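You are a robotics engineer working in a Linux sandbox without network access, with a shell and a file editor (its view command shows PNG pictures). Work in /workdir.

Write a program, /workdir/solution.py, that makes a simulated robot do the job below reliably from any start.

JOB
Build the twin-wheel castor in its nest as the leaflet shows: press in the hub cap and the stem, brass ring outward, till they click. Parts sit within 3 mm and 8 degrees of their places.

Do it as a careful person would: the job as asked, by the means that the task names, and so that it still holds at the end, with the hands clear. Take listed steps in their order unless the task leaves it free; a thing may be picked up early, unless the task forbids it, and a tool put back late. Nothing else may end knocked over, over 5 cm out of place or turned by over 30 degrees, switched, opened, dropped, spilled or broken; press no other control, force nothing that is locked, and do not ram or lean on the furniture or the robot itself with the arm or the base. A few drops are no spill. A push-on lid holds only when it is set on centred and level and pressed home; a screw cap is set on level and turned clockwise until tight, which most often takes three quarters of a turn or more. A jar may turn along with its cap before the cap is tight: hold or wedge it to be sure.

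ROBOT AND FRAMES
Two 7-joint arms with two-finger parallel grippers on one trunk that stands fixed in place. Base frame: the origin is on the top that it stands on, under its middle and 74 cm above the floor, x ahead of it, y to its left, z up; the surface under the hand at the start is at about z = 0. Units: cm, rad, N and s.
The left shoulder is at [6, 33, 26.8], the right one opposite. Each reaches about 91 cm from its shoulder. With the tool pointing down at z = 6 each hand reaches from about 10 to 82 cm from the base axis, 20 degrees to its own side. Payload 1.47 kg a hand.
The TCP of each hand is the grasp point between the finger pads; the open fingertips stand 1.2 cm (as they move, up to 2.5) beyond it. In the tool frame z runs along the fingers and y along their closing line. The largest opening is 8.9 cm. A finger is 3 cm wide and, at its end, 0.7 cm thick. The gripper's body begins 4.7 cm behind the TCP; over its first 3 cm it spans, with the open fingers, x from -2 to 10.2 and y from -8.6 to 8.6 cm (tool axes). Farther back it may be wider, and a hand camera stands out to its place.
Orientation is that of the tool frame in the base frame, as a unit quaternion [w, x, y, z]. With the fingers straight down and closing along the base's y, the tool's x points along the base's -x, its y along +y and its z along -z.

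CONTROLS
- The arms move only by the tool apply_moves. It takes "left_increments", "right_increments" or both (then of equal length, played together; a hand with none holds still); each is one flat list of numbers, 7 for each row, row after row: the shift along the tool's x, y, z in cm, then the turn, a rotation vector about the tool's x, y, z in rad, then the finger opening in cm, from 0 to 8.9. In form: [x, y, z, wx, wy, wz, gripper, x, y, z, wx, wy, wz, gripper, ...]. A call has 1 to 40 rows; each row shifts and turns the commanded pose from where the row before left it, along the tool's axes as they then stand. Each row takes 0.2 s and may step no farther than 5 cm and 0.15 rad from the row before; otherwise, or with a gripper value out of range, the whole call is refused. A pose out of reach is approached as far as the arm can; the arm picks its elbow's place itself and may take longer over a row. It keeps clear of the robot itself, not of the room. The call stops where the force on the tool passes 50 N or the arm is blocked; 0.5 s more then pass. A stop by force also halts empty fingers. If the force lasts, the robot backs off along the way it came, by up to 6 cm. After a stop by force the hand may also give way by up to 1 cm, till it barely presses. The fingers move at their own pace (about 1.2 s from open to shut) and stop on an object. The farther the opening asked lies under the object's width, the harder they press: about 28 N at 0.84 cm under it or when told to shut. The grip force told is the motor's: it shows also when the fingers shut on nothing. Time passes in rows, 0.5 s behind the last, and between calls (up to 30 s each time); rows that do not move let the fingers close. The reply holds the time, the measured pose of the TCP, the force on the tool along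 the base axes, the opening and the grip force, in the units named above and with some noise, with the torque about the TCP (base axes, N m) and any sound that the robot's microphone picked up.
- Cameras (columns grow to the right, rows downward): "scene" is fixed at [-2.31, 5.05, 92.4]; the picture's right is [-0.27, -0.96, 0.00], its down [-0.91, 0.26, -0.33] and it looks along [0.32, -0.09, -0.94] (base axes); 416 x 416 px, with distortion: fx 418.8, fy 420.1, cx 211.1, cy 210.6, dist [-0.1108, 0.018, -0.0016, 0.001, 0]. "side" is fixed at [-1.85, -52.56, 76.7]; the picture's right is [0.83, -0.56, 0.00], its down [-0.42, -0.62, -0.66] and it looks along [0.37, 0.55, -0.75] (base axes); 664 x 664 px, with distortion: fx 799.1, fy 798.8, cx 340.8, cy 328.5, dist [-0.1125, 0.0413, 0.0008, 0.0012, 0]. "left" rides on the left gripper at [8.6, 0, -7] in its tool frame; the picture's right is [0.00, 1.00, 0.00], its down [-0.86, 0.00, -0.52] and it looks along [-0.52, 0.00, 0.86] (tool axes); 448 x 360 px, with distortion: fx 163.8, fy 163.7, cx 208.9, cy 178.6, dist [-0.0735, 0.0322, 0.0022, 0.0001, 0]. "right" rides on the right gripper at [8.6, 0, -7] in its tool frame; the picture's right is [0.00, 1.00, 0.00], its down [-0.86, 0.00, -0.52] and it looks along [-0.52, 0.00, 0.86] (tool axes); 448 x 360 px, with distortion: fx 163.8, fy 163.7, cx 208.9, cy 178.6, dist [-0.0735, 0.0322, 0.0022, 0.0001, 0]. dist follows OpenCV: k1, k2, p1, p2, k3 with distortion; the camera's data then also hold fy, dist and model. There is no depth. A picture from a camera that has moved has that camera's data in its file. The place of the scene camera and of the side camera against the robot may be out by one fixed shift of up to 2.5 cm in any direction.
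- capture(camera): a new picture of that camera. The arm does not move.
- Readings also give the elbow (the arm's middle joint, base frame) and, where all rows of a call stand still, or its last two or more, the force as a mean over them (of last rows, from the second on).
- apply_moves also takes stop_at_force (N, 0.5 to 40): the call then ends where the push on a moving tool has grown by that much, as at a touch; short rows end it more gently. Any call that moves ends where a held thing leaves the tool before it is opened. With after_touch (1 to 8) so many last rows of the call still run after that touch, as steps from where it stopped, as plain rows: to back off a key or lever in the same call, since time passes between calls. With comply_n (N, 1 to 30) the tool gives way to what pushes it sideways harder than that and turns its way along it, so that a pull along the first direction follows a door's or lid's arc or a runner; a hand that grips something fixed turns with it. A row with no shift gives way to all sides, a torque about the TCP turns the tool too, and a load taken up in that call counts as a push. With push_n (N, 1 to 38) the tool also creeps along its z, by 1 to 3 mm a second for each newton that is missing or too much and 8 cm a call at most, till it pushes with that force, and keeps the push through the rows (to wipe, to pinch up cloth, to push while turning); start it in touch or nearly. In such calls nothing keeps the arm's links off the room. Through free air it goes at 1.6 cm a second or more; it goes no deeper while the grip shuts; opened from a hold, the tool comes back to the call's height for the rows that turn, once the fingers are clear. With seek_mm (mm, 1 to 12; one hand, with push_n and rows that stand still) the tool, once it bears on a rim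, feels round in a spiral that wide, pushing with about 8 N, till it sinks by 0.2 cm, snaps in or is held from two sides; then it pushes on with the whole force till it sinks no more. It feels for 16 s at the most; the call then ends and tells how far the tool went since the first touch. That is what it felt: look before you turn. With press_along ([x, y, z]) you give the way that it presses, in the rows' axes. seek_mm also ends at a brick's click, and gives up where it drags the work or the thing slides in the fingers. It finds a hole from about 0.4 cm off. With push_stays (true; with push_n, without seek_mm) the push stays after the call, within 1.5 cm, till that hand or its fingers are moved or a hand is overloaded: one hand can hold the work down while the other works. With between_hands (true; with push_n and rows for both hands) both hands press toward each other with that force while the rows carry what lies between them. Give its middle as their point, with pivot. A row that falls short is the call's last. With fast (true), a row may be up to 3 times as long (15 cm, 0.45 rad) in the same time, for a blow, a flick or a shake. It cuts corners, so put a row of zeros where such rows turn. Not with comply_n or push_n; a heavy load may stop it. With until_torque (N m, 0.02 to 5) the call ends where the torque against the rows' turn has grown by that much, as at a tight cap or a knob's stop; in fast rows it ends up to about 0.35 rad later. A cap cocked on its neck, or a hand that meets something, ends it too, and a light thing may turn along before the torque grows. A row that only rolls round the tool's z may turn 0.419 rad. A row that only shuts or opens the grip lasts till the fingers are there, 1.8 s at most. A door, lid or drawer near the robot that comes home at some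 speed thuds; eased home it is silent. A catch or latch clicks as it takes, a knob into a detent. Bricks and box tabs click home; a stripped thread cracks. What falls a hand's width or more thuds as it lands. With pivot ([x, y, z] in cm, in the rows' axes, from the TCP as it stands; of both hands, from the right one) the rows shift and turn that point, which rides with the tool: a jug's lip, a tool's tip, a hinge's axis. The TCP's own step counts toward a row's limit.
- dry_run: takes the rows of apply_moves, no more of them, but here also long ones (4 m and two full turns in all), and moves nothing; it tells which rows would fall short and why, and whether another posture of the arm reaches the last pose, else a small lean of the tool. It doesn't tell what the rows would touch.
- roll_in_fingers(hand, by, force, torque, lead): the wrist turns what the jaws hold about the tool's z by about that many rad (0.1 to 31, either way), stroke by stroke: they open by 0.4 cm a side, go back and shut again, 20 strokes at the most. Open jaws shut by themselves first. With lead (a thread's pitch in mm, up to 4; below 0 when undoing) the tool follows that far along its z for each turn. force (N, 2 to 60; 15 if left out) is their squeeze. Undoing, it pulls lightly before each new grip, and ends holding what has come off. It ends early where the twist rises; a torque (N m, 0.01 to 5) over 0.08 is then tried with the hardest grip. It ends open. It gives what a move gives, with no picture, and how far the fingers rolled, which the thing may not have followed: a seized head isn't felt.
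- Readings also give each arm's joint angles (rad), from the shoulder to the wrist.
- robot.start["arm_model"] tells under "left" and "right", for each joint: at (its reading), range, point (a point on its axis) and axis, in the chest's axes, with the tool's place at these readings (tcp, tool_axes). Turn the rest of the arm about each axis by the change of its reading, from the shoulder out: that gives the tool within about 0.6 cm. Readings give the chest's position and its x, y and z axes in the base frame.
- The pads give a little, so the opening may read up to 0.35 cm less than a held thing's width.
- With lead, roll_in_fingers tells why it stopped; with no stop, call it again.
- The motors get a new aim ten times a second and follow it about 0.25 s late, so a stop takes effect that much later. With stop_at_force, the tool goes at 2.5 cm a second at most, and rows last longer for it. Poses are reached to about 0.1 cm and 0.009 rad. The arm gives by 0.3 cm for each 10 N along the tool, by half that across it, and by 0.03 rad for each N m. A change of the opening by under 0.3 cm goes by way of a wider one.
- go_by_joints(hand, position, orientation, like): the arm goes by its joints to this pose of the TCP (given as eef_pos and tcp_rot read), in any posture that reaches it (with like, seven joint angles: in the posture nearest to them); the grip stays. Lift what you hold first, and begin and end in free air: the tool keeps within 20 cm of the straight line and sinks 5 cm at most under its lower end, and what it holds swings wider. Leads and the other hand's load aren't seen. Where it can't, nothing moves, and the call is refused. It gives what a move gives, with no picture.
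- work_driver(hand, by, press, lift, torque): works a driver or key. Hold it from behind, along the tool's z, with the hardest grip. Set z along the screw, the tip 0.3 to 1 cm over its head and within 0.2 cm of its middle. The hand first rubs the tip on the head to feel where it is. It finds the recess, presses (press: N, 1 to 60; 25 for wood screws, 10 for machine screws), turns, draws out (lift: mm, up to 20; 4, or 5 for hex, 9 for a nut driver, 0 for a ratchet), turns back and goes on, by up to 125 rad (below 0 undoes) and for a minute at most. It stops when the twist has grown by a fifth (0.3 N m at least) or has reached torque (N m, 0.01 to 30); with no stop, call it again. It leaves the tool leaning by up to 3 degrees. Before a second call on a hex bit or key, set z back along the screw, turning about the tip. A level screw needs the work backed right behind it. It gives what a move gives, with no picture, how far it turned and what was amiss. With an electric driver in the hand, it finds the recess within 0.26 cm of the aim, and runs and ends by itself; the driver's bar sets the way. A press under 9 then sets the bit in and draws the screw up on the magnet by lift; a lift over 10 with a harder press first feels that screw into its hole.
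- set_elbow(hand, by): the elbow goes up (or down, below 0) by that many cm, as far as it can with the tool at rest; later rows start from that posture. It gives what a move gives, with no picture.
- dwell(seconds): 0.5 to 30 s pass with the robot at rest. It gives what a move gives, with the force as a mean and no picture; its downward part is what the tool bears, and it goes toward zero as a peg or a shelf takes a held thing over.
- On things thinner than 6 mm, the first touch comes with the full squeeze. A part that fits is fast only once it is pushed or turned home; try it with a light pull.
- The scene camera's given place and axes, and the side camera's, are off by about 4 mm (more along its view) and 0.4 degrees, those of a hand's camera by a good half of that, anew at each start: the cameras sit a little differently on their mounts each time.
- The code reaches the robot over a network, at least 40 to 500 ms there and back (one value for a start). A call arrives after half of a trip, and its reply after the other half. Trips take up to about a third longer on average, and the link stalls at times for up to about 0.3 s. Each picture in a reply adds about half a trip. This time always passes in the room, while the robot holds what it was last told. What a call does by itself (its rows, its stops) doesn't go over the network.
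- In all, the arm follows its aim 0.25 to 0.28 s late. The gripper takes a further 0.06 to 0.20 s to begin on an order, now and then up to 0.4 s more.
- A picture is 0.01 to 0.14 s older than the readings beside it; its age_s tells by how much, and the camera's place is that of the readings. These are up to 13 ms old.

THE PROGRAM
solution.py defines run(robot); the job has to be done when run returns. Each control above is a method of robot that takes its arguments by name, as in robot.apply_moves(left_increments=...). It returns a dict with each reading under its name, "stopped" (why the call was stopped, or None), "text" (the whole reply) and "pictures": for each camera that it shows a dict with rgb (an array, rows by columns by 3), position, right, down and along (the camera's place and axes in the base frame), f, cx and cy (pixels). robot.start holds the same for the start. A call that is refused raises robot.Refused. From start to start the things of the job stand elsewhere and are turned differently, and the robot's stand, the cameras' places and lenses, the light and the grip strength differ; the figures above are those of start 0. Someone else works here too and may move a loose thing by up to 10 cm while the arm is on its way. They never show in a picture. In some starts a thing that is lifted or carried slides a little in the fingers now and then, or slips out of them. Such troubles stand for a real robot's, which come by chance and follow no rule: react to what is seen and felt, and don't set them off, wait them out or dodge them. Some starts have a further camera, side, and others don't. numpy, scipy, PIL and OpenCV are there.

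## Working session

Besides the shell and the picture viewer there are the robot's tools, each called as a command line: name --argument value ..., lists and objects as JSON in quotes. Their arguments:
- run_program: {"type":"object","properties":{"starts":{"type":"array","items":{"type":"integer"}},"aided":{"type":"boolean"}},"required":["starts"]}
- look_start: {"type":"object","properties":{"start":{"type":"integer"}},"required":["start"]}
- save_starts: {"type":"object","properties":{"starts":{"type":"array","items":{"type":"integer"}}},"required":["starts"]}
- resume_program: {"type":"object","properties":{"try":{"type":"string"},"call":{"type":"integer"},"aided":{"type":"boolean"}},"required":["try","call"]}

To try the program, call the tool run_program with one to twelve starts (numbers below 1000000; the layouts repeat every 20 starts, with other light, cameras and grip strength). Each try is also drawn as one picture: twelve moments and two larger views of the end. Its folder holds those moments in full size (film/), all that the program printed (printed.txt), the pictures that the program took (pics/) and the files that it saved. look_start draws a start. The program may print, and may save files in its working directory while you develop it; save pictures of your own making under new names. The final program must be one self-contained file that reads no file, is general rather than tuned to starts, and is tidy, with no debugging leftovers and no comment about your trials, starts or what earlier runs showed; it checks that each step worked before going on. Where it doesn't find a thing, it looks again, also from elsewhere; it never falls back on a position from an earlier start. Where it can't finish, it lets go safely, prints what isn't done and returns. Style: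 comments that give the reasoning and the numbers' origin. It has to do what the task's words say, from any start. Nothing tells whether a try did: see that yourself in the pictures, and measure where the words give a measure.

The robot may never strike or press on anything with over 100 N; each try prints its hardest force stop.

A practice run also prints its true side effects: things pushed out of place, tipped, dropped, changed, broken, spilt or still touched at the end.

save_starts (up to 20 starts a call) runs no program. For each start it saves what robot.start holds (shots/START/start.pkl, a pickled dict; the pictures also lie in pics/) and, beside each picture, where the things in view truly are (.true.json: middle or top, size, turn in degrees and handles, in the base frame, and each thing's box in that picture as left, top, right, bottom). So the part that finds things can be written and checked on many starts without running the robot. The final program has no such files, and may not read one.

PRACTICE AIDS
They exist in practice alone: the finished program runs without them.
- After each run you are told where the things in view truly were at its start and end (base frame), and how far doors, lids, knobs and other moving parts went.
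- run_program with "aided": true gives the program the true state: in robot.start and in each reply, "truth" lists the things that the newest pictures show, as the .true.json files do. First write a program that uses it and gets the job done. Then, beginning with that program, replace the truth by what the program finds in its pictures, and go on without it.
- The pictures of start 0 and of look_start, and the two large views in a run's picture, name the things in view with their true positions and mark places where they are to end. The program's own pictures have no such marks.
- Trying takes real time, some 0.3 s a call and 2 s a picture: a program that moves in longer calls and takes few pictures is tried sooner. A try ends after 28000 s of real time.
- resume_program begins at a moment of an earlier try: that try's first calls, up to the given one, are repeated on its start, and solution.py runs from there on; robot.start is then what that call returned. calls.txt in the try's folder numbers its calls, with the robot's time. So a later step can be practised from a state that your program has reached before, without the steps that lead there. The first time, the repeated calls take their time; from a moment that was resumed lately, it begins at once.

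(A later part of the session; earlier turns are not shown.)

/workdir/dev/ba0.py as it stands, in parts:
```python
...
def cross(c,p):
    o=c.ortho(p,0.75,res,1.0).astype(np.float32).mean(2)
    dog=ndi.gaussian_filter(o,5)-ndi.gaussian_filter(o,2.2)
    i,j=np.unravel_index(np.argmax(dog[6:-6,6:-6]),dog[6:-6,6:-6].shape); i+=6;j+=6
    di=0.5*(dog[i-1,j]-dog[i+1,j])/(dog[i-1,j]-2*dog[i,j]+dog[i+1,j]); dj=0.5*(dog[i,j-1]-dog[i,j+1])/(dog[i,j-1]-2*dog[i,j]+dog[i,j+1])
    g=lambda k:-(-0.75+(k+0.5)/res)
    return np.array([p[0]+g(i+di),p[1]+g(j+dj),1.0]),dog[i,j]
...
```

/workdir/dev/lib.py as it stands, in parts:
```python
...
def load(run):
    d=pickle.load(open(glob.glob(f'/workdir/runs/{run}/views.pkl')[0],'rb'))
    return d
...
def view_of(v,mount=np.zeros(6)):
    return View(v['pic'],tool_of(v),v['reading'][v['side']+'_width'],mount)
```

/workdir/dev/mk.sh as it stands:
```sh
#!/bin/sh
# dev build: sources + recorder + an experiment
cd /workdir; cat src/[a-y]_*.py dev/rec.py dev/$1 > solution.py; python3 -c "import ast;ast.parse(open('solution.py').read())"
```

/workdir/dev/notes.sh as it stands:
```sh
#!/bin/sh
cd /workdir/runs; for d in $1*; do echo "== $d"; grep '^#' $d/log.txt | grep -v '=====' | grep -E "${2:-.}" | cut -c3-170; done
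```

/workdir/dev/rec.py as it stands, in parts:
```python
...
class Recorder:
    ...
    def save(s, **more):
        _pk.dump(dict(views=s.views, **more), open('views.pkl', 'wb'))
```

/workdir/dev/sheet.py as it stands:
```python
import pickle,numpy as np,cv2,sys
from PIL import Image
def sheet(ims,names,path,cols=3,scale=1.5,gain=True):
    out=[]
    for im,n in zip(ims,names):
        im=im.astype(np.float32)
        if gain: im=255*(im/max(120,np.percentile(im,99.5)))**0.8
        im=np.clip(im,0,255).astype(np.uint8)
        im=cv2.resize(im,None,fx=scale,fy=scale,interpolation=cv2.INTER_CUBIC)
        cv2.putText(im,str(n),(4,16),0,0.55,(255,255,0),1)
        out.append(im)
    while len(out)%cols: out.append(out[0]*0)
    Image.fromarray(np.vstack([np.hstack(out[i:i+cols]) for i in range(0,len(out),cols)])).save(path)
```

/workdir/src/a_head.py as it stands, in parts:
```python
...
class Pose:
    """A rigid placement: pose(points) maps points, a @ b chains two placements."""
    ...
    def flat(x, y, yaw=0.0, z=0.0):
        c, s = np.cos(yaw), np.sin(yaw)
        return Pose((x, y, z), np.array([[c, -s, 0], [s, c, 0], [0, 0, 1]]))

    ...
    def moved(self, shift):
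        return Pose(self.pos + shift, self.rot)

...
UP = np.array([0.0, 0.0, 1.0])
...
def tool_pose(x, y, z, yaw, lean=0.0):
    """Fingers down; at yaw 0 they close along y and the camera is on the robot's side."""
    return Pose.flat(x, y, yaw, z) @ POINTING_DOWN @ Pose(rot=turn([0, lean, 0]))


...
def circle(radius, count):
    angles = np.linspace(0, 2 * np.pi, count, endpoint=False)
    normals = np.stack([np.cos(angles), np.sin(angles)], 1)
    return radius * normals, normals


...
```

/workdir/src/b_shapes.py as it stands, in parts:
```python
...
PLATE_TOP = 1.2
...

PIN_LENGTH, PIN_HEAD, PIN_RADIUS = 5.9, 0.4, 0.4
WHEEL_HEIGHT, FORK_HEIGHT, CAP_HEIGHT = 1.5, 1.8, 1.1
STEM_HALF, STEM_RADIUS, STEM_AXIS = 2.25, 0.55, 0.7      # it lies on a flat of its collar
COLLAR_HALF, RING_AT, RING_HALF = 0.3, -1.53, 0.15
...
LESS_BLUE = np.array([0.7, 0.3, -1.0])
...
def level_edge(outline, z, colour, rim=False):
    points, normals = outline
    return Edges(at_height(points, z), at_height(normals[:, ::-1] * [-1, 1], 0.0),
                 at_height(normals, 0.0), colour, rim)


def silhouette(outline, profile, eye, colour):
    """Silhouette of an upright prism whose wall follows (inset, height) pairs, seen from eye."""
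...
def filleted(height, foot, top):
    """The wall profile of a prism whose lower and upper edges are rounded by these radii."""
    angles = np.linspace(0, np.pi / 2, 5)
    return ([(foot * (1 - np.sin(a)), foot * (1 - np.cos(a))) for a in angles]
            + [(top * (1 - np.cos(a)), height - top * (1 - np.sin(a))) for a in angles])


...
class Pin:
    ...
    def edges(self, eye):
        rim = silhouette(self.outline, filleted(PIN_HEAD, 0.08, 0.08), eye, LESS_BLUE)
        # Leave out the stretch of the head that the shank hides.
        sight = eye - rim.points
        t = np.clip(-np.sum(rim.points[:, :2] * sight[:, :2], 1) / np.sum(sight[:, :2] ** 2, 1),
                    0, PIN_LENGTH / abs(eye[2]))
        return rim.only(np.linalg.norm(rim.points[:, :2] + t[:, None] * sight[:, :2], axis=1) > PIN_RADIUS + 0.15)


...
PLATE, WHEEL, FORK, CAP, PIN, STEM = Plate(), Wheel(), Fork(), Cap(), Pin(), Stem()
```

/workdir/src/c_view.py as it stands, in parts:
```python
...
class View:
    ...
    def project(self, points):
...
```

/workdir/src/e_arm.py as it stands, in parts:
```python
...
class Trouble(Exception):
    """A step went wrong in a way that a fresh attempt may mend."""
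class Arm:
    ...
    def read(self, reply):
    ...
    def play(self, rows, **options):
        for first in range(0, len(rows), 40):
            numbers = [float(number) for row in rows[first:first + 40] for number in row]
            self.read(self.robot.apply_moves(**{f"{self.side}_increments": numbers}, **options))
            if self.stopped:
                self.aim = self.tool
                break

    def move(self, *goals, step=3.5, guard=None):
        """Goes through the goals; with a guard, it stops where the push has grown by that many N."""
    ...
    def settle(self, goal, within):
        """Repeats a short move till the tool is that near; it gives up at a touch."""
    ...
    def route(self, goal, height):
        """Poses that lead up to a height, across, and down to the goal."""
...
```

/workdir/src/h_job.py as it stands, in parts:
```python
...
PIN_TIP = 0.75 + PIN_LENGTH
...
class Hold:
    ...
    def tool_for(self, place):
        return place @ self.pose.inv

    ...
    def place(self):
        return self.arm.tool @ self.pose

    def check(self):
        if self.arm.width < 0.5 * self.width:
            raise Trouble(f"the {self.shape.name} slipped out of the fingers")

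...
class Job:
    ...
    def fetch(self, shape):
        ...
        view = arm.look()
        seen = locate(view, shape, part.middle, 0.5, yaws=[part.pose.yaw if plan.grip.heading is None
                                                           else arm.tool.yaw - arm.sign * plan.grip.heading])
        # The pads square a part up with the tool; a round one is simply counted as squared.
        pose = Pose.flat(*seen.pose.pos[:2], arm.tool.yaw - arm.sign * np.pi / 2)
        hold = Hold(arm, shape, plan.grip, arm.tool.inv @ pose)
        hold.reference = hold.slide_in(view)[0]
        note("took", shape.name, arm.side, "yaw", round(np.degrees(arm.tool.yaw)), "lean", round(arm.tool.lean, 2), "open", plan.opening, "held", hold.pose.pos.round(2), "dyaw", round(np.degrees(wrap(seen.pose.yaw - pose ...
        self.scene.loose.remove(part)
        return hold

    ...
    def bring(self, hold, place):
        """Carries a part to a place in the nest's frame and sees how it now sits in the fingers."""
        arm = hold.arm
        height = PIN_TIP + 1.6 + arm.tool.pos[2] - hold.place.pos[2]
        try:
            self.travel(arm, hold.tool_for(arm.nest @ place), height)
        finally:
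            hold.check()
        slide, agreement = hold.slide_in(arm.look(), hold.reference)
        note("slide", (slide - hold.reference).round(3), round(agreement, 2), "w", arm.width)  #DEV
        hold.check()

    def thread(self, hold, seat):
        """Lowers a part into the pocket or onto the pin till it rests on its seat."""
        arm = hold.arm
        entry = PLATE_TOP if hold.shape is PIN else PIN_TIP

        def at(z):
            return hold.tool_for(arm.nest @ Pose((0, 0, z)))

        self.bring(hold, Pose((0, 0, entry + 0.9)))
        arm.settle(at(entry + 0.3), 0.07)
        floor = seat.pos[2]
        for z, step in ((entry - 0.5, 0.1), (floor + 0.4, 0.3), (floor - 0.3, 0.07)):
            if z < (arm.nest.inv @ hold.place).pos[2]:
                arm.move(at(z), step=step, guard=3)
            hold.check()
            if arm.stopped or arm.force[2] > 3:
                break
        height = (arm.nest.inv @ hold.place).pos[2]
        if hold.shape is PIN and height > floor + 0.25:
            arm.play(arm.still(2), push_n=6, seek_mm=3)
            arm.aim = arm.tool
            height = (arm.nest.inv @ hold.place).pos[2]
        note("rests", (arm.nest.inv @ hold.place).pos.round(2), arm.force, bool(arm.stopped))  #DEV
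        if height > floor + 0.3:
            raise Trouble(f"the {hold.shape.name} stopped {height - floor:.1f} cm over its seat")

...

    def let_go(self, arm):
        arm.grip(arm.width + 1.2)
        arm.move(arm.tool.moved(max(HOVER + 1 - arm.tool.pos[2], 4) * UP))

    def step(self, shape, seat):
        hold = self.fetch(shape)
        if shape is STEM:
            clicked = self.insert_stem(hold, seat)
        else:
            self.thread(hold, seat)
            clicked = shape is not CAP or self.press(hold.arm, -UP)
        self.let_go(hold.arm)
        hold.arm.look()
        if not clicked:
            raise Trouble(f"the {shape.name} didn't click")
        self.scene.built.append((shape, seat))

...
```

View /workdir/start0/pics/000_side.png

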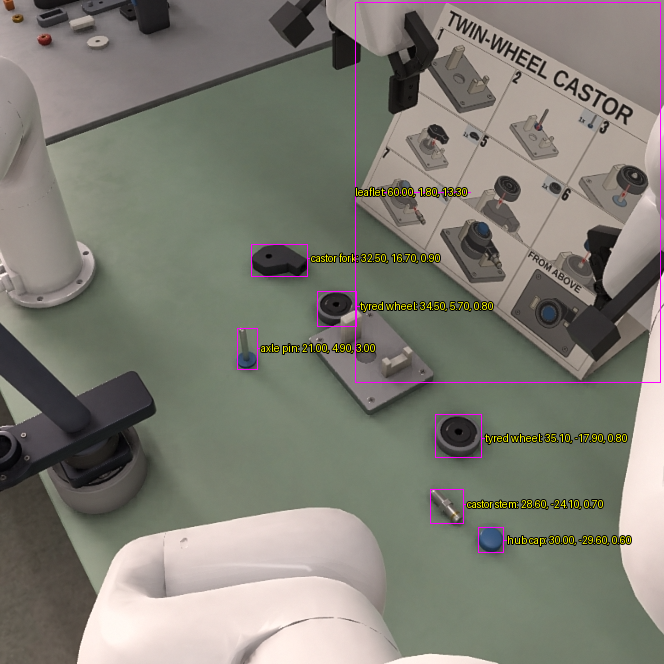

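```bash
cd /workdir; python3 - <<'E'
import re
p='src/b_shapes.py'; s=open(p).read()
s=s.replace("""        rim = silhouette(self.outline, filleted(PIN_HEAD, 0.08, 0.08), eye, LESS_BLUE)
""","""        rim = level_edge(circle(PIN_R, 40), PIN_Z, LESS_BLUE, True)
""")
s=s.replace("PIN_LENGTH, PIN_HEAD, PIN_RADIUS = 5.9, 0.4, 0.4","import os\nPIN_R, PIN_Z = float(os.environ.get('PR',1.2)), float(os.environ.get('PZ',0.4))\nPIN_LENGTH, PIN_HEAD, PIN_RADIUS = 5.9, 0.4, 0.4")
open(p,'w').write(s)
E
cd dev; time python3 t_bias.py; for z in 0.3; do PZ=$z python3 t_bias.py | grep pin; done
```

```text
hover axle pin   6 med [ 0.035 -0.003 -0.     0.839 -0.008  0.024] sd [0.013 0.008 0.    0.05  0.032 0.032]
hover fork       4 med [ 0.035 -0.022 -0.001  0.689  0.     0.   ] sd [0.002 0.013 0.003 0.034 0.    0.   ]
hover hub cap    6 med [ 0.021 -0.007 -0.     0.776 -0.005 -0.038] sd [0.033 0.013 0.    0.071 0.02  0.038]
hover stem       5 med [ 0.042  0.004  0.008  0.708 -0.012  0.047] sd [0.026 0.026 0.007 0.112 0.025 0.017]
hover wheel      11 med [ 0.039 -0.001  0.     0.695  0.01   0.024] sd [0.01  0.007 0.    0.057 0.029 0.03 ]
lowscrew         36 med [-0.043  0.002] sd [0.048 0.051]
near axle pin    6 med [ 0.046 -0.011 -0.     0.883 -0.013  0.033] sd [0.016 0.013 0.    0.085 0.027 0.035]
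near fork        4 med [-0.024  0.003 -0.001  0.656  0.     0.   ] sd [0.013 0.023 0.002 0.044 0.    0.   ]
near hub cap     6 med [-0.045 -0.    -0.     0.727 -0.02  -0.026] sd [0.016 0.024 0.    0.124 0.023 0.036]
near stem        5 med [-0.041  0.008  0.005  0.73   0.012  0.052] sd [0.042 0.039 0.017 0.081 0.032 0.02 ]
near wheel       11 med [-0.028  0.002  0.     0.709  0.012  0.013] sd [0.018 0.021 0.    0.068 0.035 0.03 ]
nest             12 med [-0.007 -0.011  0.     0.219 21.5  ] sd [0.009 0.006 0.002 0.023 1.118]
hover axle pin   6 med [-0.008 -0.002 -0.     0.841 -0.009  0.022] sd [0.015 0.007 0.    0.049 0.032 0.032]
near axle pin    6 med [-0.007 -0.009 -0.     0.867 -0.016  0.031] sd [0.015 0.015 0.    0.091 0.034 0.035]
real	0m21.268s
user	0m39.122s
sys	0m0.339s
```

```bash
cd /workdir; python3 - <<'E'
p='src/b_shapes.py'; s=open(p).read()
s=s.replace("import os\nPIN_R, PIN_Z = float(os.environ.get('PR',1.2)), float(os.environ.get('PZ',0.4))\n","")
s=s.replace("""        rim = level_edge(circle(PIN_R, 40), PIN_Z, LESS_BLUE, True)
""","""        # The head's wall is dark; the blue ends at the foot of its rounded edge.
        rim = level_edge(self.outline, PIN_HEAD - 0.1, LESS_BLUE, True)
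""")
open(p,'w').write(s)
E
awk '/===== axle pin/,/===== wheel/' runs/014_start0/log.txt | tail -32 | cut -c1-190; cat runs/014_start0/printed.txt | tail -20 | cut -c1-300
```

```text
27 apply l  15r d[0.01, 0.02, -0.0] g8.9 t53.6 p[33.19, -3.77, 9.93] yaw-70.0 z[0.005, -0.003] F[0.5, 0.1, 0.1] T[0.03, 0.01, 0.01] w8.89 f0.1 j7 2.89
28 dwell l  t54.7 p[33.18, -3.76, 9.93] yaw-70.2 z[0.005, -0.003] F[0.02, -0.06, 0.29] T[-0.01, 0.0, -0.03] w8.89 f0.1 j7 2.88
29 captu l  | view 7
# calibrated left [ 0.171  0.007  0.015 -0.003 -0.001 -0.001] [33.01 -3.    0.  ] -0.0015 22
30 apply l  27r d[-5.15, -7.8, -1.02] g2.8 t63.6 p[21.17, 4.8, 10.92] yaw105.2 z[0.0, -0.003] F[0.6, 0.0, 0.1] T[-0.01, -0.01, -0.03] w2.79 f0.1 j7 -0.28
31 dwell l  t64.7 p[21.17, 4.8, 10.91] yaw105.3 z[0.0, -0.003] F[0.11, -0.09, 0.12] T[-0.02, 0.01, 0.01] w2.79 f0.1 j7 -0.28
32 captu l  | view 8
33 dry_r l  4r d[-0.18, 0.04, 5.09] g2.8 | every row is in reach
34 apply l  4r d[-0.19, 0.02, 2.09] g2.8 t69.9 p[21.2, 4.99, 8.98] yaw119.9 z[-0.003, 0.002] F[1.2, 0.6, 0.2] T[-0.01, 0.06, -0.02] w2.79 f0.0 j7 -0.04
35 apply l  3r d[0.0, 0.0, 0.0] g2.8 t71.1 p[21.17, 5.0, 8.99] yaw119.9 z[-0.002, 0.001] F[-0.29, 0.36, -0.15] T[-0.03, 0.0, 0.02] w2.79 f0.0 j7 -0.04
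36 apply l {'stop_at': 5} 1r d[-0.04, 0.06, 0.04] g2.8 t72.0 p[21.07, 5.02, 8.88] yaw119.8 z[-0.003, 0.002] F[-1.2, 0.0, -0.5] T[-0.01, 0.0, -0.01] w2.76 f0.1 j7 -0.04
37 apply l {'stop_at': 5} 11r d[-0.01, 0.02, 3.0] g2.8 t74.9 p[20.9, 5.11, 5.93] yaw119.9 z[-0.003, 0.002] F[-0.3, 0.9, 1.0] T[0.0, 0.0, 0.01] w2.76 f0.0 j7 -0.03
38 apply l {'stop_at': 5} 1r d[0.05, -0.01, 0.02] g2.8 t75.7 p[20.92, 5.09, 5.95] yaw120.3 z[0.001, 0.002] F[-0.5, -0.5, -0.5] T[-0.02, 0.0, -0.01] w2.81 f0.0 j7 -0.02
39 apply l {'stop_at': 5} 1r d[0.04, -0.01, 0.03] g2.8 t76.6 p[21.0, 5.03, 5.85] yaw120.3 z[0.001, 0.002] F[-0.5, -0.8, 0.4] T[0.0, 0.01, -0.01] w2.72 f0.0 j7 -0.02
40 apply l  3r d[0.0, 0.0, 0.0] g0.0 t78.5 p[21.0, 4.94, 5.84] yaw120.3 z[0.001, 0.002] F[0.05, -0.2, 0.21] T[-0.02, 0.01, 0.0] w0.8 f27.6 j7 -0.01
41 apply l  3r d[0.0, 0.0, 0.0] g0.0 t79.8 p[21.0, 4.94, 5.84] yaw120.3 z[0.001, 0.002] F[0.11, -0.14, 0.0] T[-0.02, -0.01, -0.01] w0.8 f27.9 j7 -0.01
42 dwell l  t80.9 p[21.0, 4.94, 5.84] yaw120.3 z[0.001, 0.002] F[0.06, 0.04, -0.05] T[0.04, 0.0, 0.0] w0.8 f27.9 j7 -0.01
43 captu l  | view 9
# took axle pin left yaw 120 lean -0.0 open 2.8 held [-0.13  0.01  5.84] dyaw -30.3 q 0.76 0.98 ref [ 0.07  0.05 -0.03] w 0.8
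44 apply l  10r d[11.35, -8.76, -2.08] g0.0 t84.1 p[32.97, -3.22, 8.0] yaw90.0 z[0.006, -0.006] F[-0.3, 1.1, -0.5] T[-0.01, 0.0, 0.04] w0.8 f27.7 j7 -0.62
45 dwell l  t85.3 p[32.96, -3.21, 8.02] yaw90.0 z[0.004, -0.004] F[0.1, 0.02, -0.24] T[0.0, 0.03, 0.02] w0.8 f28.1 j7 -0.62
46 captu l  | view 10
# slide [-0.3    0.62  -0.002] 0.78 w 0.8
47 apply l {'stop_at': 5} 3r d[-0.03, -0.01, 0.62] g0.0 t86.9 p[33.03, -3.11, 7.36] yaw90.0 z[0.004, -0.004] F[-0.6, -0.5, 0.3] T[-0.01, 0.0, -0.01] w0.8 f28.4 j7 -0.62
48 apply l {'stop_at': 3} 9r d[0.01, 0.01, 0.81] g0.0 t88.7 p[33.02, -3.18, 6.98] yaw90.0 z[0.004, -0.004] F[0.2, 0.3, -0.2] T[0.02, -0.01, 0.02] w0.8 f27.7 j7 -0.61 STOP  the force on the t
49 apply l {'push_n': 6, 'seek_mm': 3} 2r d[0.0, 0.0, 0.0] g0.0 t100.5 p[33.22, -3.01, 6.56] yaw89.4 z[-0.021, 0.01] F[0.26, 0.81, 5.55] T[0.0, 0.04, 0.03] w0.8 f27.7 j7 -0.64 STOP  it sank 
# rests [0.08 0.18 0.72] [0.26 0.81 5.55] True
50 apply l  3r d[0.0, 0.0, 0.0] g2.0 t102.2 p[33.22, -3.01, 6.56] yaw89.4 z[-0.023, 0.011] F[-0.11, 0.09, 0.21] T[0.02, 0.0, 0.01] w1.95 f0.0 j7 -0.65
51 apply l  2r d[-0.06, 0.12, -5.44] g2.0 t103.3 p[33.38, -3.19, 12.03] yaw89.4 z[-0.021, 0.01] F[-0.1, 0.6, -1.6] T[-0.01, -0.03, 0.0] w1.95 f0.1 j7 -0.66
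52 dwell l  t104.4 p[33.4, -3.19, 12.0] yaw89.4 z[-0.023, 0.011] F[-0.23, -0.12, -0.05] T[-0.02, -0.02, -0.02] w1.95 f0.0 j7 -0.66
53 captu l  | view 11
# ===== wheel
the fork stopped 0.9 cm over its seat
```

```bash
cd /workdir; cat > dev/x6.py <<'E'

def note(*a): REC.note(*a)
def tag(t): REC.tag = t; REC.note('=====', t)
def run(robot):
    global REC
    REC = Recorder(robot); job = Job(REC)
    arm = job.arms[0]; arm.opening = 2.0
    g = tool_pose(28, 3, 14, np.pi/2)
    arm.move(*arm.route(g, 20))
    def seq(name, d, n, **o):
        out=[]; p0=arm.tool.pos.copy()
        for k in range(n):
            arm.play([[*(np.array(d,float)@g.rot),0,0,0,2.0]], **o); out.append(np.round((arm.tool.pos-p0)*100).astype(int).tolist())
        note(name, ' '.join('%d,%d,%d'%tuple(o) for o in out))
    seq('zero',(0,0,0),4)
    seq('+x',(0.03,0,0),10); seq('-x',(-0.03,0,0),12)
    seq('+y',(0,0.03,0),10); seq('-y',(0,-0.03,0),12)
    seq('down',(0,0,-0.1),12); seq('up',(0,0,0.1),8)
    seq('down guard',(0,0,-0.1),12,stop_at_force=3)
    seq('zero',(0,0,0),4)
    seq('+x guard',(0.03,0,0),10,stop_at_force=3)
    seq('down .3',(0,0,-0.3),8)
E
dev/mk.sh x6.py
```

```text
(no output)
```

run_program --starts '[0,1]' --aided true

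```text
start 0: the program ran to its end; ended at 93 s after 103 calls; force stops 0; side effects: none; picture: runs/016_start0/film.png
truly, at the start (base frame, cm): axle pin middle [21.0, 4.9, 3.0], turned -33.0 degrees; tyred wheel middle [34.5, 5.7, 0.8], turned 59.0 degrees; tyred wheel middle [35.1, -17.9, 0.8], turned 167.0 degrees; castor fork middle [32.5, 16.7, 0.9], turned 112.0 degrees; hub cap middle [30.0, -29.6, 0.6], turned 143.0 degrees; castor stem middle [28.6, -24.1, 0.7], turned 3.0 degrees; leaflet middle [60.0, 1.8, 13.3], turned -85.0 degrees
truly, at the end (base frame, cm): axle pin middle [21.0, 4.9, 3.0], turned -33.0 degrees; tyred wheel middle [34.5, 5.7, 0.8], turned 59.0 degrees; tyred wheel middle [35.1, -17.9, 0.8], turned 167.0 degrees; castor fork middle [32.5, 16.7, 0.9], turned 112.0 degrees; hub cap middle [30.0, -29.6, 0.6], turned 143.0 degrees; castor stem middle [28.6, -24.1, 0.7], turned 3.0 degrees; leaflet middle [60.0, 1.8, 13.3], turned -85.0 degrees

start 1: the program ran to its end; ended at 92 s after 103 calls; force stops 0; side effects: none; picture: runs/016_start1/film.png
truly, at the start (base frame, cm): axle pin middle [18.2, 15.8, 3.0], turned 61.0 degrees; tyred wheel middle [42.4, 27.2, 0.8], turned 153.0 degrees; tyred wheel middle [24.2, -8.8, 0.8], turned -25.0 degrees; castor fork middle [33.0, 38.6, 0.9], turned 87.0 degrees; hub cap middle [31.5, 20.7, 0.6], turned -150.0 degrees; castor stem middle [33.9, -6.4, 0.7], turned -12.0 degrees; leaflet middle [58.7, 13.0, 13.3], turned -92.0 degrees
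truly, at the end (base frame, cm): axle pin middle [18.2, 15.8, 3.0], turned 61.0 degrees; tyred wheel middle [42.4, 27.2, 0.8], turned 153.0 degrees; tyred wheel middle [24.2, -8.8, 0.8], turned -25.0 degrees; castor fork middle [33.0, 38.6, 0.9], turned 87.0 degrees; hub cap middle [31.5, 20.7, 0.6], turned -150.0 degrees; castor stem middle [33.9, -6.4, 0.7], turned -12.0 degrees; leaflet middle [58.7, 13.0, 13.3], turned -92.0 degrees
```

```bash
cd /workdir; dev/notes.sh 016
```

```text
== 016_start0
zero -1,2,0 -1,1,0 -1,1,0 -1,1,0
+x 2,1,12 11,-3,11 8,-14,22 8,-14,21 8,-14,21 19,-15,22 20,-5,9 30,-9,10 27,-18,9 30,-6,11
-x -1,-3,-1 -4,-13,-5 -10,-2,-2 -10,-2,-2 -14,-10,-4 -14,-9,-4 -23,-8,-4 -22,-9,-4 -22,-8,-4 -38,-2,1 -37,-3,1 -37,-3,1
+y 0,0,0 0,0,0 0,0,0 0,0,0 0,0,0 0,0,0 -11,2,-14 -16,15,-10 -15,15,-10 -2,21,-10
-y 0,0,0 0,0,1 -4,-10,8 -4,-9,7 -4,-9,7 8,-13,8 7,-12,8 8,-28,6 7,-27,6 5,-35,8 4,-36,9 4,-36,9
down 0,-1,-14 0,2,-22 0,1,-21 -5,13,-48 -6,1,-57 -5,12,-66 -6,1,-78 -1,5,-80 -3,7,-89 -6,-4,-103 -5,9,-115 -5,8,-124
up -4,-9,18 -3,-10,30 -3,-10,29 -1,0,44 -4,-4,51 -2,-4,63 -1,6,71 0,4,89
down guard 2,1,-13 0,-11,-24 -3,-8,-36 -4,-7,-45 7,-9,-59 13,0,-69 1,-4,-81 1,-3,-81 1,-2,-97 1,-14,-104 0,-14,-115 2,-16,-115
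zero -3,4,-12 -3,4,-12 -3,4,-12 -3,4,-12
+x guard 0,0,0 13,-5,11 12,-5,11 19,4,10 26,13,10 24,3,9 24,4,9 24,4,9 33,2,-3 33,2,-2
down .3 8,-4,-26 -1,-12,-60 6,-2,-90 4,-2,-122 3,0,-151 5,-4,-187 6,-5,-211 -2,-2,-248
== 016_start1
zero 2,5,1 2,5,1 2,5,1 2,5,1
+x 1,0,0 0,1,-12 1,2,-11 1,2,-11 10,1,-10 9,0,-11 10,0,-11 10,0,-11 21,0,-12 20,0,-12
-x 1,0,0 0,0,0 -8,-1,-3 -6,-1,-2 -6,-1,-2 -6,-1,-2 -25,1,1 -24,1,2 -24,1,2 -32,2,2 -31,2,2 -31,2,2
+y -10,1,-2 -9,10,-2 -9,9,-2 -9,9,-2 1,11,9 -5,17,3 -3,13,-7 -3,23,-1 -4,18,-1 -4,19,-2
-y 0,0,0 0,0,1 0,0,0 0,0,1 0,0,0 -2,-13,1 -1,-12,1 9,-11,1 7,-11,1 6,-23,0 6,-21,-1 5,-33,1
down 4,14,-2 0,2,-22 -10,2,-33 -8,3,-42 -10,14,-53 -11,3,-63 -8,13,-74 -9,2,-85 -9,12,-95 -9,12,-104 -10,2,-117 -8,13,-113
up -3,2,3 -1,-1,6 -1,-2,17 8,-2,40 -2,-2,46 -3,-13,56 -2,-2,64 10,-4,76
down guard -2,-9,-14 -6,-5,-28 -5,-4,-29 -1,4,-45 -2,4,-44 -4,4,-56 -5,4,-67 -8,-5,-82 -10,-4,-93 -10,-4,-104 3,-5,-112 -9,-4,-124
zero 1,1,1 1,1,0 1,1,0 1,1,1
+x guard 7,-3,-3 6,-4,-3 6,-4,-3 6,-4,-3 17,-3,9 16,-4,9 16,-4,9 16,-4,9 16,-4,9 16,-3,9
down .3 9,9,-37 9,7,-71 11,5,-98 12,2,-131 11,4,-162 11,3,-183 10,-5,-217 10,-6,-248
```

```bash
cd /workdir/dev; cat > t_cradle.py <<'E'
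from lib import *
ims=[]
for run in ('015_start1','015_start4','015_start5'):
    d=load(run)
    for v in d['views']:
        if v['tag']=='calib' and v['side']=='left' and v['reading']['left_eef_pos'][2]<12:
            w=view_of(v,d['mounts']['left']); n=d['nests']['left']; nest=Pose.flat(*n[0][:2],n[1])
            x,y=np.meshgrid(np.arange(-1,4.6,0.02),np.arange(-5.2,-2.4,0.02))
            px=w.project(nest(np.stack([x,y,np.full_like(x,3.6)],-1))).astype(np.float32)
            im=cv2.remap(w.image,px[...,0],px[...,1],cv2.INTER_CUBIC)
            im=np.clip(255*(np.maximum(im,0)*0.45)**0.9,0,255).astype(np.uint8)
            for X in (-0.15,0.65,2.95,3.75): 
                c=int(round((X+1)/0.02)); im[:12,c]=(255,0,0); im[-12:,c]=(255,0,0)
            for Y in (-4.3,-3.3):
                r=int(round((Y+5.2)/0.02)); im[r,:12]=(255,0,0); im[r,-12:]=(255,0,0)
            ims.append(im)
Image.fromarray(np.vstack([np.hstack(ims[i:i+4]) for i in range(0,12,4)])).save('/workdir/v/a.png')
E
python3 t_cradle.py
```

```text
(no output)
```

View /workdir/v/a.png

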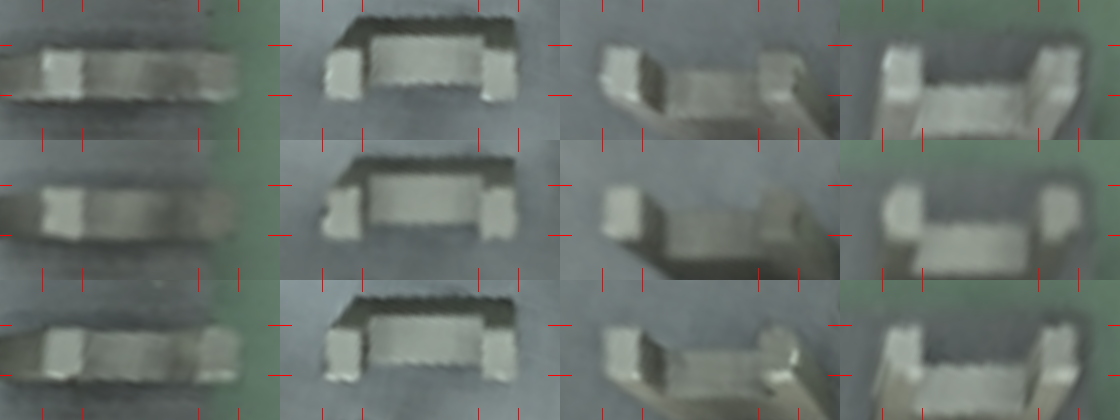

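```bash
cd /workdir; python3 - <<'E'
p='src/h_job.py'; s=open(p).read()
a=s.index("    def thread(self, hold, seat):"); b=s.index("    def let_go(self, arm):")
new='''    def insert(self, hold, seat, way, entry, slack):
        """Moves a part along `way` till it is within `slack` of its seat; it enters `entry` before that.

        The joints move in steps of about 0.1 cm at the tool, more than the pocket and the cradle
        allow.  So a part that lands on a rim is lifted off it and tried again a little aside.
        """
        arm = hold.arm
        across = np.cross(way, [1.0, 0.0, 0.0])

        def at(short, aside=(0, 0)):
            return hold.tool_for(arm.nest @ seat.moved(-short * way + aside[0] * np.array([1, 0, 0]) + aside[1] * across))

        self.bring(hold, seat.moved(-(entry + 0.9) * way))
        short = entry + 0.1
        for hop in range(12):
            aside = 0.05 * np.sqrt(hop) * np.array([np.cos(2.4 * hop), np.sin(2.4 * hop)])
            arm.move(at(short + 0.25, aside), step=0.3)
            if hop == 0:
                arm.settle(at(short + 0.25), 0.07)
            arm.move(at(-0.3 if slack < 0.2 else slack - 0.2, aside), step=0.1, guard=3)
            hold.check()
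            off = (arm.nest.inv @ hold.place).pos - seat.pos
            short = -off @ way
            note("hop", hop, off.round(2), arm.force, bool(arm.stopped), "snap" in arm.text)  #DEV
            if short < slack:
                return
        raise Trouble(f"the {hold.shape.name} stopped {short:.1f} cm short of its seat")

    def press(self, arm, direction):
        """Pushes on in small steps till the part clicks; then takes the load off."""
        row = [*(0.06 * direction) @ arm.tool.rot, 0, 0, 0, arm.opening]
        clicked = "snap" in arm.text
        for _ in range(16):
            arm.play([row] * 2)
            clicked |= "snap" in arm.text
            push = -arm.force @ direction
            note("press", arm.tool.pos, arm.force, "snap" in arm.text)  #DEV
            if push > (12 if clicked else 30) or arm.stopped:
                break
        back = [*(-0.03 * max(push, 0) * direction) @ arm.tool.rot, 0, 0, 0, arm.opening]
        arm.play([back])
        arm.aim = arm.tool
        return clicked

'''
s=s[:a]+new+s[b:]
old=s[s.index("        if shape is STEM:\n            clicked"):s.index("        self.let_go(hold.arm)")]
s=s.replace(old,'''        way = np.array([0.0, 1.0, 0.0]) if shape is STEM else -UP
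        entry = {PIN: PLATE_TOP - seat.pos[2], STEM: STEM_HALF - COLLAR_HALF}.get(shape, PIN_TIP - seat.pos[2])
        self.insert(hold, seat, way, entry, {CAP: 0.3, STEM: 0.7}.get(shape, 0.15))
        clicked = shape not in (CAP, STEM) or self.press(hold.arm, hold.arm.nest.rot @ way)
''')
s=s.replace('''        note("slide", (slide''','''        true_hold(hold)  #DEV
        note("slide", (slide''')
s=s.replace('''        self.scene.loose.remove(part)
        return hold''','''        true_hold(hold)  #DEV
        self.scene.loose.remove(part)
        return hold''')
open(p,'w').write(s)
open('dev/main.py','a').write('''
TRUE_NAMES={PIN:'axle pin',WHEEL:'tyred wheel',FORK:'castor fork',CAP:'hub cap',STEM:'castor stem'}
TRUE_MID={PIN:(0,0,2.95),WHEEL:(0,0,0.75),FORK:(0.5,-1.27,0.9),CAP:(0,0,0.55),STEM:(0,0,0.7)}
def true_hold(hold):
    T=[t for t in (REC.truth or []) if t['name']==TRUE_NAMES[hold.shape]]
    if not T: return note('true none')
    m=hold.place(TRUE_MID[hold.shape]); t=min(T,key=lambda t:np.linalg.norm(t['centre']-m))
    note('true', hold.shape.name, ((t['centre']-m)@hold.arm.tool.rot).round(2), {k:v for k,v in t.items() if k not in ('name','centre','box','yaw','handles')})
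''')
E
dev/mk.sh main.py; cat shots/0/pics/000_side.true.json | head -c 700
```

```text
{"time_s": 0.0, "things": [{"name": "axle pin", "centre": [21.0, 4.9, 3.0], "size": [2.4, 2.4, 5.9], "yaw": -33.0, "tilt": 0, "foot_top_z": [0.0, 5.9], "box": [237, 328, 257, 369]}, {"name": "tyred wheel", "centre": [34.5, 5.7, 0.8], "size": [5.0, 5.0, 1.5], "yaw": 59.0, "tilt": 0, "foot_top_z": [0.0, 1.5], "box": [317, 291, 356, 326]}, {"name": "tyred wheel", "centre": [35.1, -17.9, 0.8], "size": [5.0, 5.0, 1.5], "yaw": 167.0, "tilt": 0, "foot_top_z": [0.0, 1.5], "box": [435, 414, 481, 457]}, {"name": "castor fork", "centre": [32.5, 16.7, 0.9], "size": [1.8, 4.8, 6.3], "yaw": 112.0, "tilt": 90, "foot_top_z": [0.0, 1.8], "box": [251, 244, 307, 276]}, {"name": "hub cap", "centre": [30.0, -29.
```

run_program --starts '[0,1,2,3]' --aided true

```text
start 0: the program ran to its end; ended at 252 s after 158 calls; force stops 0; side effects: none; picture: runs/017_start0/film.png
truly, at the start (base frame, cm): axle pin middle [21.0, 4.9, 3.0], turned -33.0 degrees; tyred wheel middle [34.5, 5.7, 0.8], turned 59.0 degrees; tyred wheel middle [35.1, -17.9, 0.8], turned 167.0 degrees; castor fork middle [32.5, 16.7, 0.9], turned 112.0 degrees; hub cap middle [30.0, -29.6, 0.6], turned 143.0 degrees; castor stem middle [28.6, -24.1, 0.7], turned 3.0 degrees; leaflet middle [60.0, 1.8, 13.3], turned -85.0 degrees
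truly, at the end (base frame, cm): axle pin middle [33.0, -3.1, 3.7], turned -58.0 degrees; tyred wheel middle [33.0, -3.1, 2.0], turned 59.0 degrees; tyred wheel middle [40.5, -16.9, 0.8], turned 169.0 degrees; castor fork middle [33.4, -4.4, 3.7], turned 128.0 degrees; hub cap middle [30.0, -29.6, 0.6], turned 143.0 degrees; castor stem middle [28.6, -24.1, 0.7], turned 3.0 degrees; leaflet middle [60.0, 1.8, 13.3], turned -85.0 degrees
the fingers shut at 0.0 cm, not on the wheel

start 1: the program ran to its end; ended at 354 s after 223 calls; force stops 0; side effects: none; picture: runs/017_start1/film.png
truly, at the start (base frame, cm): axle pin middle [18.2, 15.8, 3.0], turned 61.0 degrees; tyred wheel middle [42.4, 27.2, 0.8], turned 153.0 degrees; tyred wheel middle [24.2, -8.8, 0.8], turned -25.0 degrees; castor fork middle [33.0, 38.6, 0.9], turned 87.0 degrees; hub cap middle [31.5, 20.7, 0.6], turned -150.0 degrees; castor stem middle [33.9, -6.4, 0.7], turned -12.0 degrees; leaflet middle [58.7, 13.0, 13.3], turned -92.0 degrees
truly, at the end (base frame, cm): axle pin middle [32.9, 12.1, 3.7], turned 12.0 degrees; tyred wheel middle [42.4, 27.2, 0.8], turned 153.0 degrees; tyred wheel middle [32.9, 12.1, 2.0], turned 4.0 degrees; castor fork middle [33.4, 10.9, 3.6], turned 89.0 degrees; hub cap middle [32.9, 12.1, 6.7], turned -154.0 degrees; castor stem middle [34.7, 7.4, 3.6], turned 1.0 degrees
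the wheel isn't where it was seen
the wheel isn't where it was seen
the wheel isn't where it was seen
the wheel isn't where it was seen
done

start 2: the program ran to its end; ended at 124 s after 75 calls; force stops 0; side effects: castor axle is still touched; picture: runs/017_start2/film.png
truly, at the start (base frame, cm): axle pin middle [16.7, 4.3, 3.0], turned 138.0 degrees; tyred wheel middle [33.8, 18.2, 0.8], turned 133.0 degrees; tyred wheel middle [10.5, -9.8, 0.8], turned -178.0 degrees; castor fork middle [17.0, 17.7, 0.9], turned 117.0 degrees; hub cap middle [21.6, -13.7, 0.6], turned 59.0 degrees; castor stem middle [10.0, -18.5, 0.7], turned -33.0 degrees; leaflet middle [49.8, -8.5, 13.3], turned -87.0 degrees
truly, at the end (base frame, cm): axle pin middle [23.0, -3.1, 11.8], turned 101.0 degrees; tyred wheel middle [33.8, 18.2, 0.8], turned 133.0 degrees; tyred wheel middle [10.5, -9.8, 0.8], turned -178.0 degrees; castor fork middle [17.0, 17.7, 0.9], turned 117.0 degrees; hub cap middle [21.6, -13.7, 0.6], turned 59.0 degrees; castor stem middle [10.0, -18.5, 0.7], turned -33.0 degrees; leaflet middle [49.8, -8.5, 13.3], turned -87.0 degrees
the axle pin stopped 0.5 cm short of its seat

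start 3: the program ran to its end; ended at 72 s after 38 calls; force stops 0; side effects: none; picture: runs/017_start3/film.png
truly, at the start (base frame, cm): axle pin middle [20.7, 18.6, 3.0], turned 61.0 degrees; tyred wheel middle [41.0, 4.7, 0.8], turned 147.0 degrees; tyred wheel middle [21.5, 6.8, 0.8], turned -139.0 degrees; castor fork middle [38.7, 22.2, 0.9], turned 74.0 degrees; hub cap middle [38.9, -16.0, 0.6], turned 51.0 degrees; castor stem middle [37.4, -6.3, 0.7], turned -43.0 degrees; leaflet middle [56.3, 11.9, 13.3], turned -91.0 degrees
truly, at the end (base frame, cm): axle pin middle [20.7, 18.6, 3.0], turned 61.0 degrees; tyred wheel middle [41.0, 4.7, 0.8], turned 147.0 degrees; tyred wheel middle [21.5, 6.8, 0.8], turned -139.0 degrees; castor fork middle [38.7, 22.2, 0.9], turned 74.0 degrees; hub cap middle [38.9, -16.0, 0.6], turned 51.0 degrees; castor stem middle [37.4, -6.3, 0.7], turned -43.0 degrees; leaflet middle [56.3, 11.9, 13.3], turned -91.0 degrees
the axle pin isn't where it was seen
the axle pin isn't in sight
```

```bash
cd /workdir; dev/notes.sh 017_start0; dev/notes.sh 017_start1 | grep -v press; dev/notes.sh 017_start2;  dev/notes.sh 017_start3
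```

```text
== 017_start0
calibrated left [ 0.172  0.085 -0.014 -0.001 -0.001 -0.   ] [33.01 -3.01  0.  ] -0.0025 22
took axle pin left yaw 120 lean -0.01 open 2.8 held [-0.04  0.04  5.85] dyaw -30.0 q 0.79 0.97 ref [ 0.366 -0.043 -0.106] w 0.8
true axle pin [ 0.05 -0.09 -0.05] {'size': [2.4, 2.4, 5.9], 'tilt': 0, 'foot_top_z': [0.0, 6.0]}
true axle pin [ 0.04  0.02 -0.03] {'size': [2.4, 2.4, 5.9], 'tilt': 0, 'foot_top_z': [2.1, 8.1]}
slide [ 0.065  0.301 -0.057] 0.76 w 0.8
hop 0 [-0.01 -0.02 -0.01] [-0.2 -0.4  0.9] True False
took wheel left yaw 90 lean 0.0 open 7.0 held [-0.12  0.01  2.59] dyaw 0.1 q 0.64 0.42 ref [ 0.141 -0.128  0.012] w 4.91
true wheel [ 0.09 -0.02 -0.05] {'size': [5.0, 5.0, 1.5], 'tilt': 0, 'foot_top_z': [0.0, 1.5]}
true wheel [ 0.15 -0.05  0.  ] {'size': [5.0, 5.0, 1.5], 'tilt': 0, 'foot_top_z': [7.6, 9.2]}
slide [-0.    -0.005  0.001] 0.83 w 4.91
hop 0 [0.11 0.01 5.45] [0.3 0.3 0.4] True False
hop 1 [-0.05 -0.01  0.03] [0.  0.  1.7] True False
took fork left yaw 107 lean 0.0 open 6.8 held [-0.42  0.51  2.6 ] dyaw -0.7 q 0.71 0.68 ref [ 0.137 -0.121 -0.01 ] w 4.83
true fork [0.02 0.01 0.  ] {'size': [1.8, 4.8, 6.3], 'tilt': 90, 'foot_top_z': [0.0, 1.8]}
true fork [0.07 0.02 0.05] {'size': [1.8, 4.8, 6.3], 'tilt': 90, 'foot_top_z': [7.6, 9.5]}
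slide [-0.041  0.039 -0.007] 0.86 w 4.83
hop 0 [-0.08 -0.01  0.03] [1.8 0.1 2.4] True False
calibrated right [ 0.165  0.14  -0.298 -0.002 -0.001 -0.   ] [33.01 -3.02  0.  ] -0.0028 20
== 017_start1
calibrated left [ 0.093 -0.033 -0.097 -0.001 -0.004 -0.003] [33.   11.99  0.  ] 0.0007 21
took axle pin left yaw 135 lean 0.0 open 2.8 held [0.01 0.03 5.87] dyaw -45.2 q 0.79 0.9 ref [ 0.207  0.027 -0.07 ] w 0.82
true axle pin [ 0.03  0.   -0.05] {'size': [2.4, 2.4, 5.9], 'tilt': 0, 'foot_top_z': [0.0, 5.9]}
true axle pin [ 0.01 -0.02  0.03] {'size': [2.4, 2.4, 5.9], 'tilt': 0, 'foot_top_z': [2.3, 8.2]}
slide [-0.021  0.579 -0.078] 0.93 w 0.82
hop 0 [-0.   -0.06  0.33] [-0.6  0.6  0.1] True False
hop 1 [-0.09  0.04  0.02] [-0.3  0.   0.7] True False
calibrated right [-0.059 -0.118 -0.179 -0.    -0.    -0.001] [33.   11.98  0.  ] 0.0011 22
took wheel right yaw -120 lean 0.0 open 7.0 held [0.01 0.03 2.55] dyaw 29.9 q 0.78 0.81 ref [ 0.117 -0.13  -0.   ] w 4.98
true wheel [-0.03 -0.03 -0.05] {'size': [5.0, 5.0, 1.5], 'tilt': 0, 'foot_top_z': [0.0, 1.5]}
true wheel [-0.01 -0.05 -0.01] {'size': [5.0, 5.0, 1.5], 'tilt': 0, 'foot_top_z': [7.6, 9.1]}
slide [-0.093  0.077 -0.012] 0.81 w 4.98
hop 0 [0.03 0.03 0.02] [-0.5  0.5  0.1] True False
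took fork left yaw 90 lean -0.0 open 6.8 held [-0.36  0.55  2.67] dyaw -0.1 q 0.72 0.71 ref [ 0.1   -0.099 -0.001] w 4.85
true fork [-0.01 -0.03  0.  ] {'size': [1.8, 4.8, 6.3], 'tilt': 90, 'foot_top_z': [0.0, 1.8]}
true fork [ 0.03 -0.07 -0.06] {'size': [1.8, 4.8, 6.3], 'tilt': 90, 'foot_top_z': [7.4, 9.3]}
slide [-0.014  0.015 -0.002] 0.83 w 4.85
hop 0 [0.03 0.05 0.02] [0.  0.3 0.5] True False
took hub cap left yaw 90 lean -0.0 open 4.4 held [-0.1  -0.02  2.82] dyaw -0.2 q 0.72 0.24 ref [ 0.039 -0.025 -0.031] w 2.37
true hub cap [ 0.07 -0.01 -0.05] {'size': [2.4, 2.4, 1.1], 'tilt': 0, 'foot_top_z': [0.0, 1.2]}
true hub cap [ 0.11  0.05 -0.05] {'size': [2.4, 2.4, 1.1], 'tilt': 0, 'foot_top_z': [7.7, 8.8]}
slide [-0.007  0.028 -0.079] 0.96 w 2.37
hop 0 [-0.02  0.01  0.1 ] [-0.2 -0.3  0.4] True False
took stem right yaw -103 lean 0.0 open 3.1 held [1.86 0.11 2.69] dyaw 3.2 q 0.91 0.64 ref [-0.511  0.521 -0.167] w 1.11
true stem [ 0.02 -0.14 -0.  ] {'size': [1.6, 1.4, 4.2], 'tilt': 91, 'foot_top_z': [0.0, 1.4]}
true stem [ 0.04 -0.08  0.05] {'size': [1.6, 1.4, 4.2], 'tilt': 90, 'foot_top_z': [2.8, 4.2]}
slide [ 0.885 -0.743  0.145] 0.65 w 1.11
hop 0 [ 0.04 -0.53  0.06] [-0.6 -0.6 -0.3] False False
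== 017_start2
calibrated left [ 0.215  0.137 -0.319 -0.003 -0.001 -0.001] [22.99 -3.02  0.  ] 0.0015 22
took axle pin left yaw 135 lean 0.0 open 2.8 held [-0.04  0.03  5.95] dyaw -45.0 q 0.68 0.76 ref [ 0.066 -0.281  0.03 ] w 0.79
true axle pin [ 0.02 -0.06 -0.05] {'size': [2.4, 2.4, 5.9], 'tilt': 0, 'foot_top_z': [0.0, 5.9]}
true axle pin [0.04 0.04 0.38] {'size': [2.4, 2.4, 5.9], 'tilt': 1, 'foot_top_z': [1.7, 7.7]}
slide [-0.049  0.66  -0.042] 0.76 w 0.79
hop 0 [ 0.01 -0.04  0.47] [ 0.3 -0.4 -0.1] True False
hop 1 [-0.07 -0.09  0.47] [-0.3  1.   0.5] True False
hop 2 [0.03 0.09 0.48] [ 0.3 -0.4  1. ] True False
hop 3 [ 0.05 -0.07  0.48] [-1.   0.9 -0.1] True False
hop 4 [-0.06  0.01  0.48] [ 0.4  0.3 -0.5] True False
hop 5 [0.08 0.03 0.46] [ 0.4 -0.6  0.5] True False
hop 6 [-0.03 -0.08  0.48] [0.3 0.2 0.5] True False
hop 7 [-0.06  0.09  0.47] [ 0.1 -0.5  0.9] True False
hop 8 [ 0.09 -0.07  0.46] [-1.  -0.1  1. ] True False
hop 9 [-0.12 -0.07  0.48] [ 0.  -0.4 -0.2] True False
hop 10 [0.08 0.09 0.46] [ 0.2 -0.2  1. ] True False
hop 11 [ 0.05 -0.07  0.47] [0.1 0.2 0.2] True False
== 017_start3
calibrated left [ 0.146  0.142  0.141 -0.002  0.003  0.001] [33.    1.98  0.  ] -0.0018 22
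```

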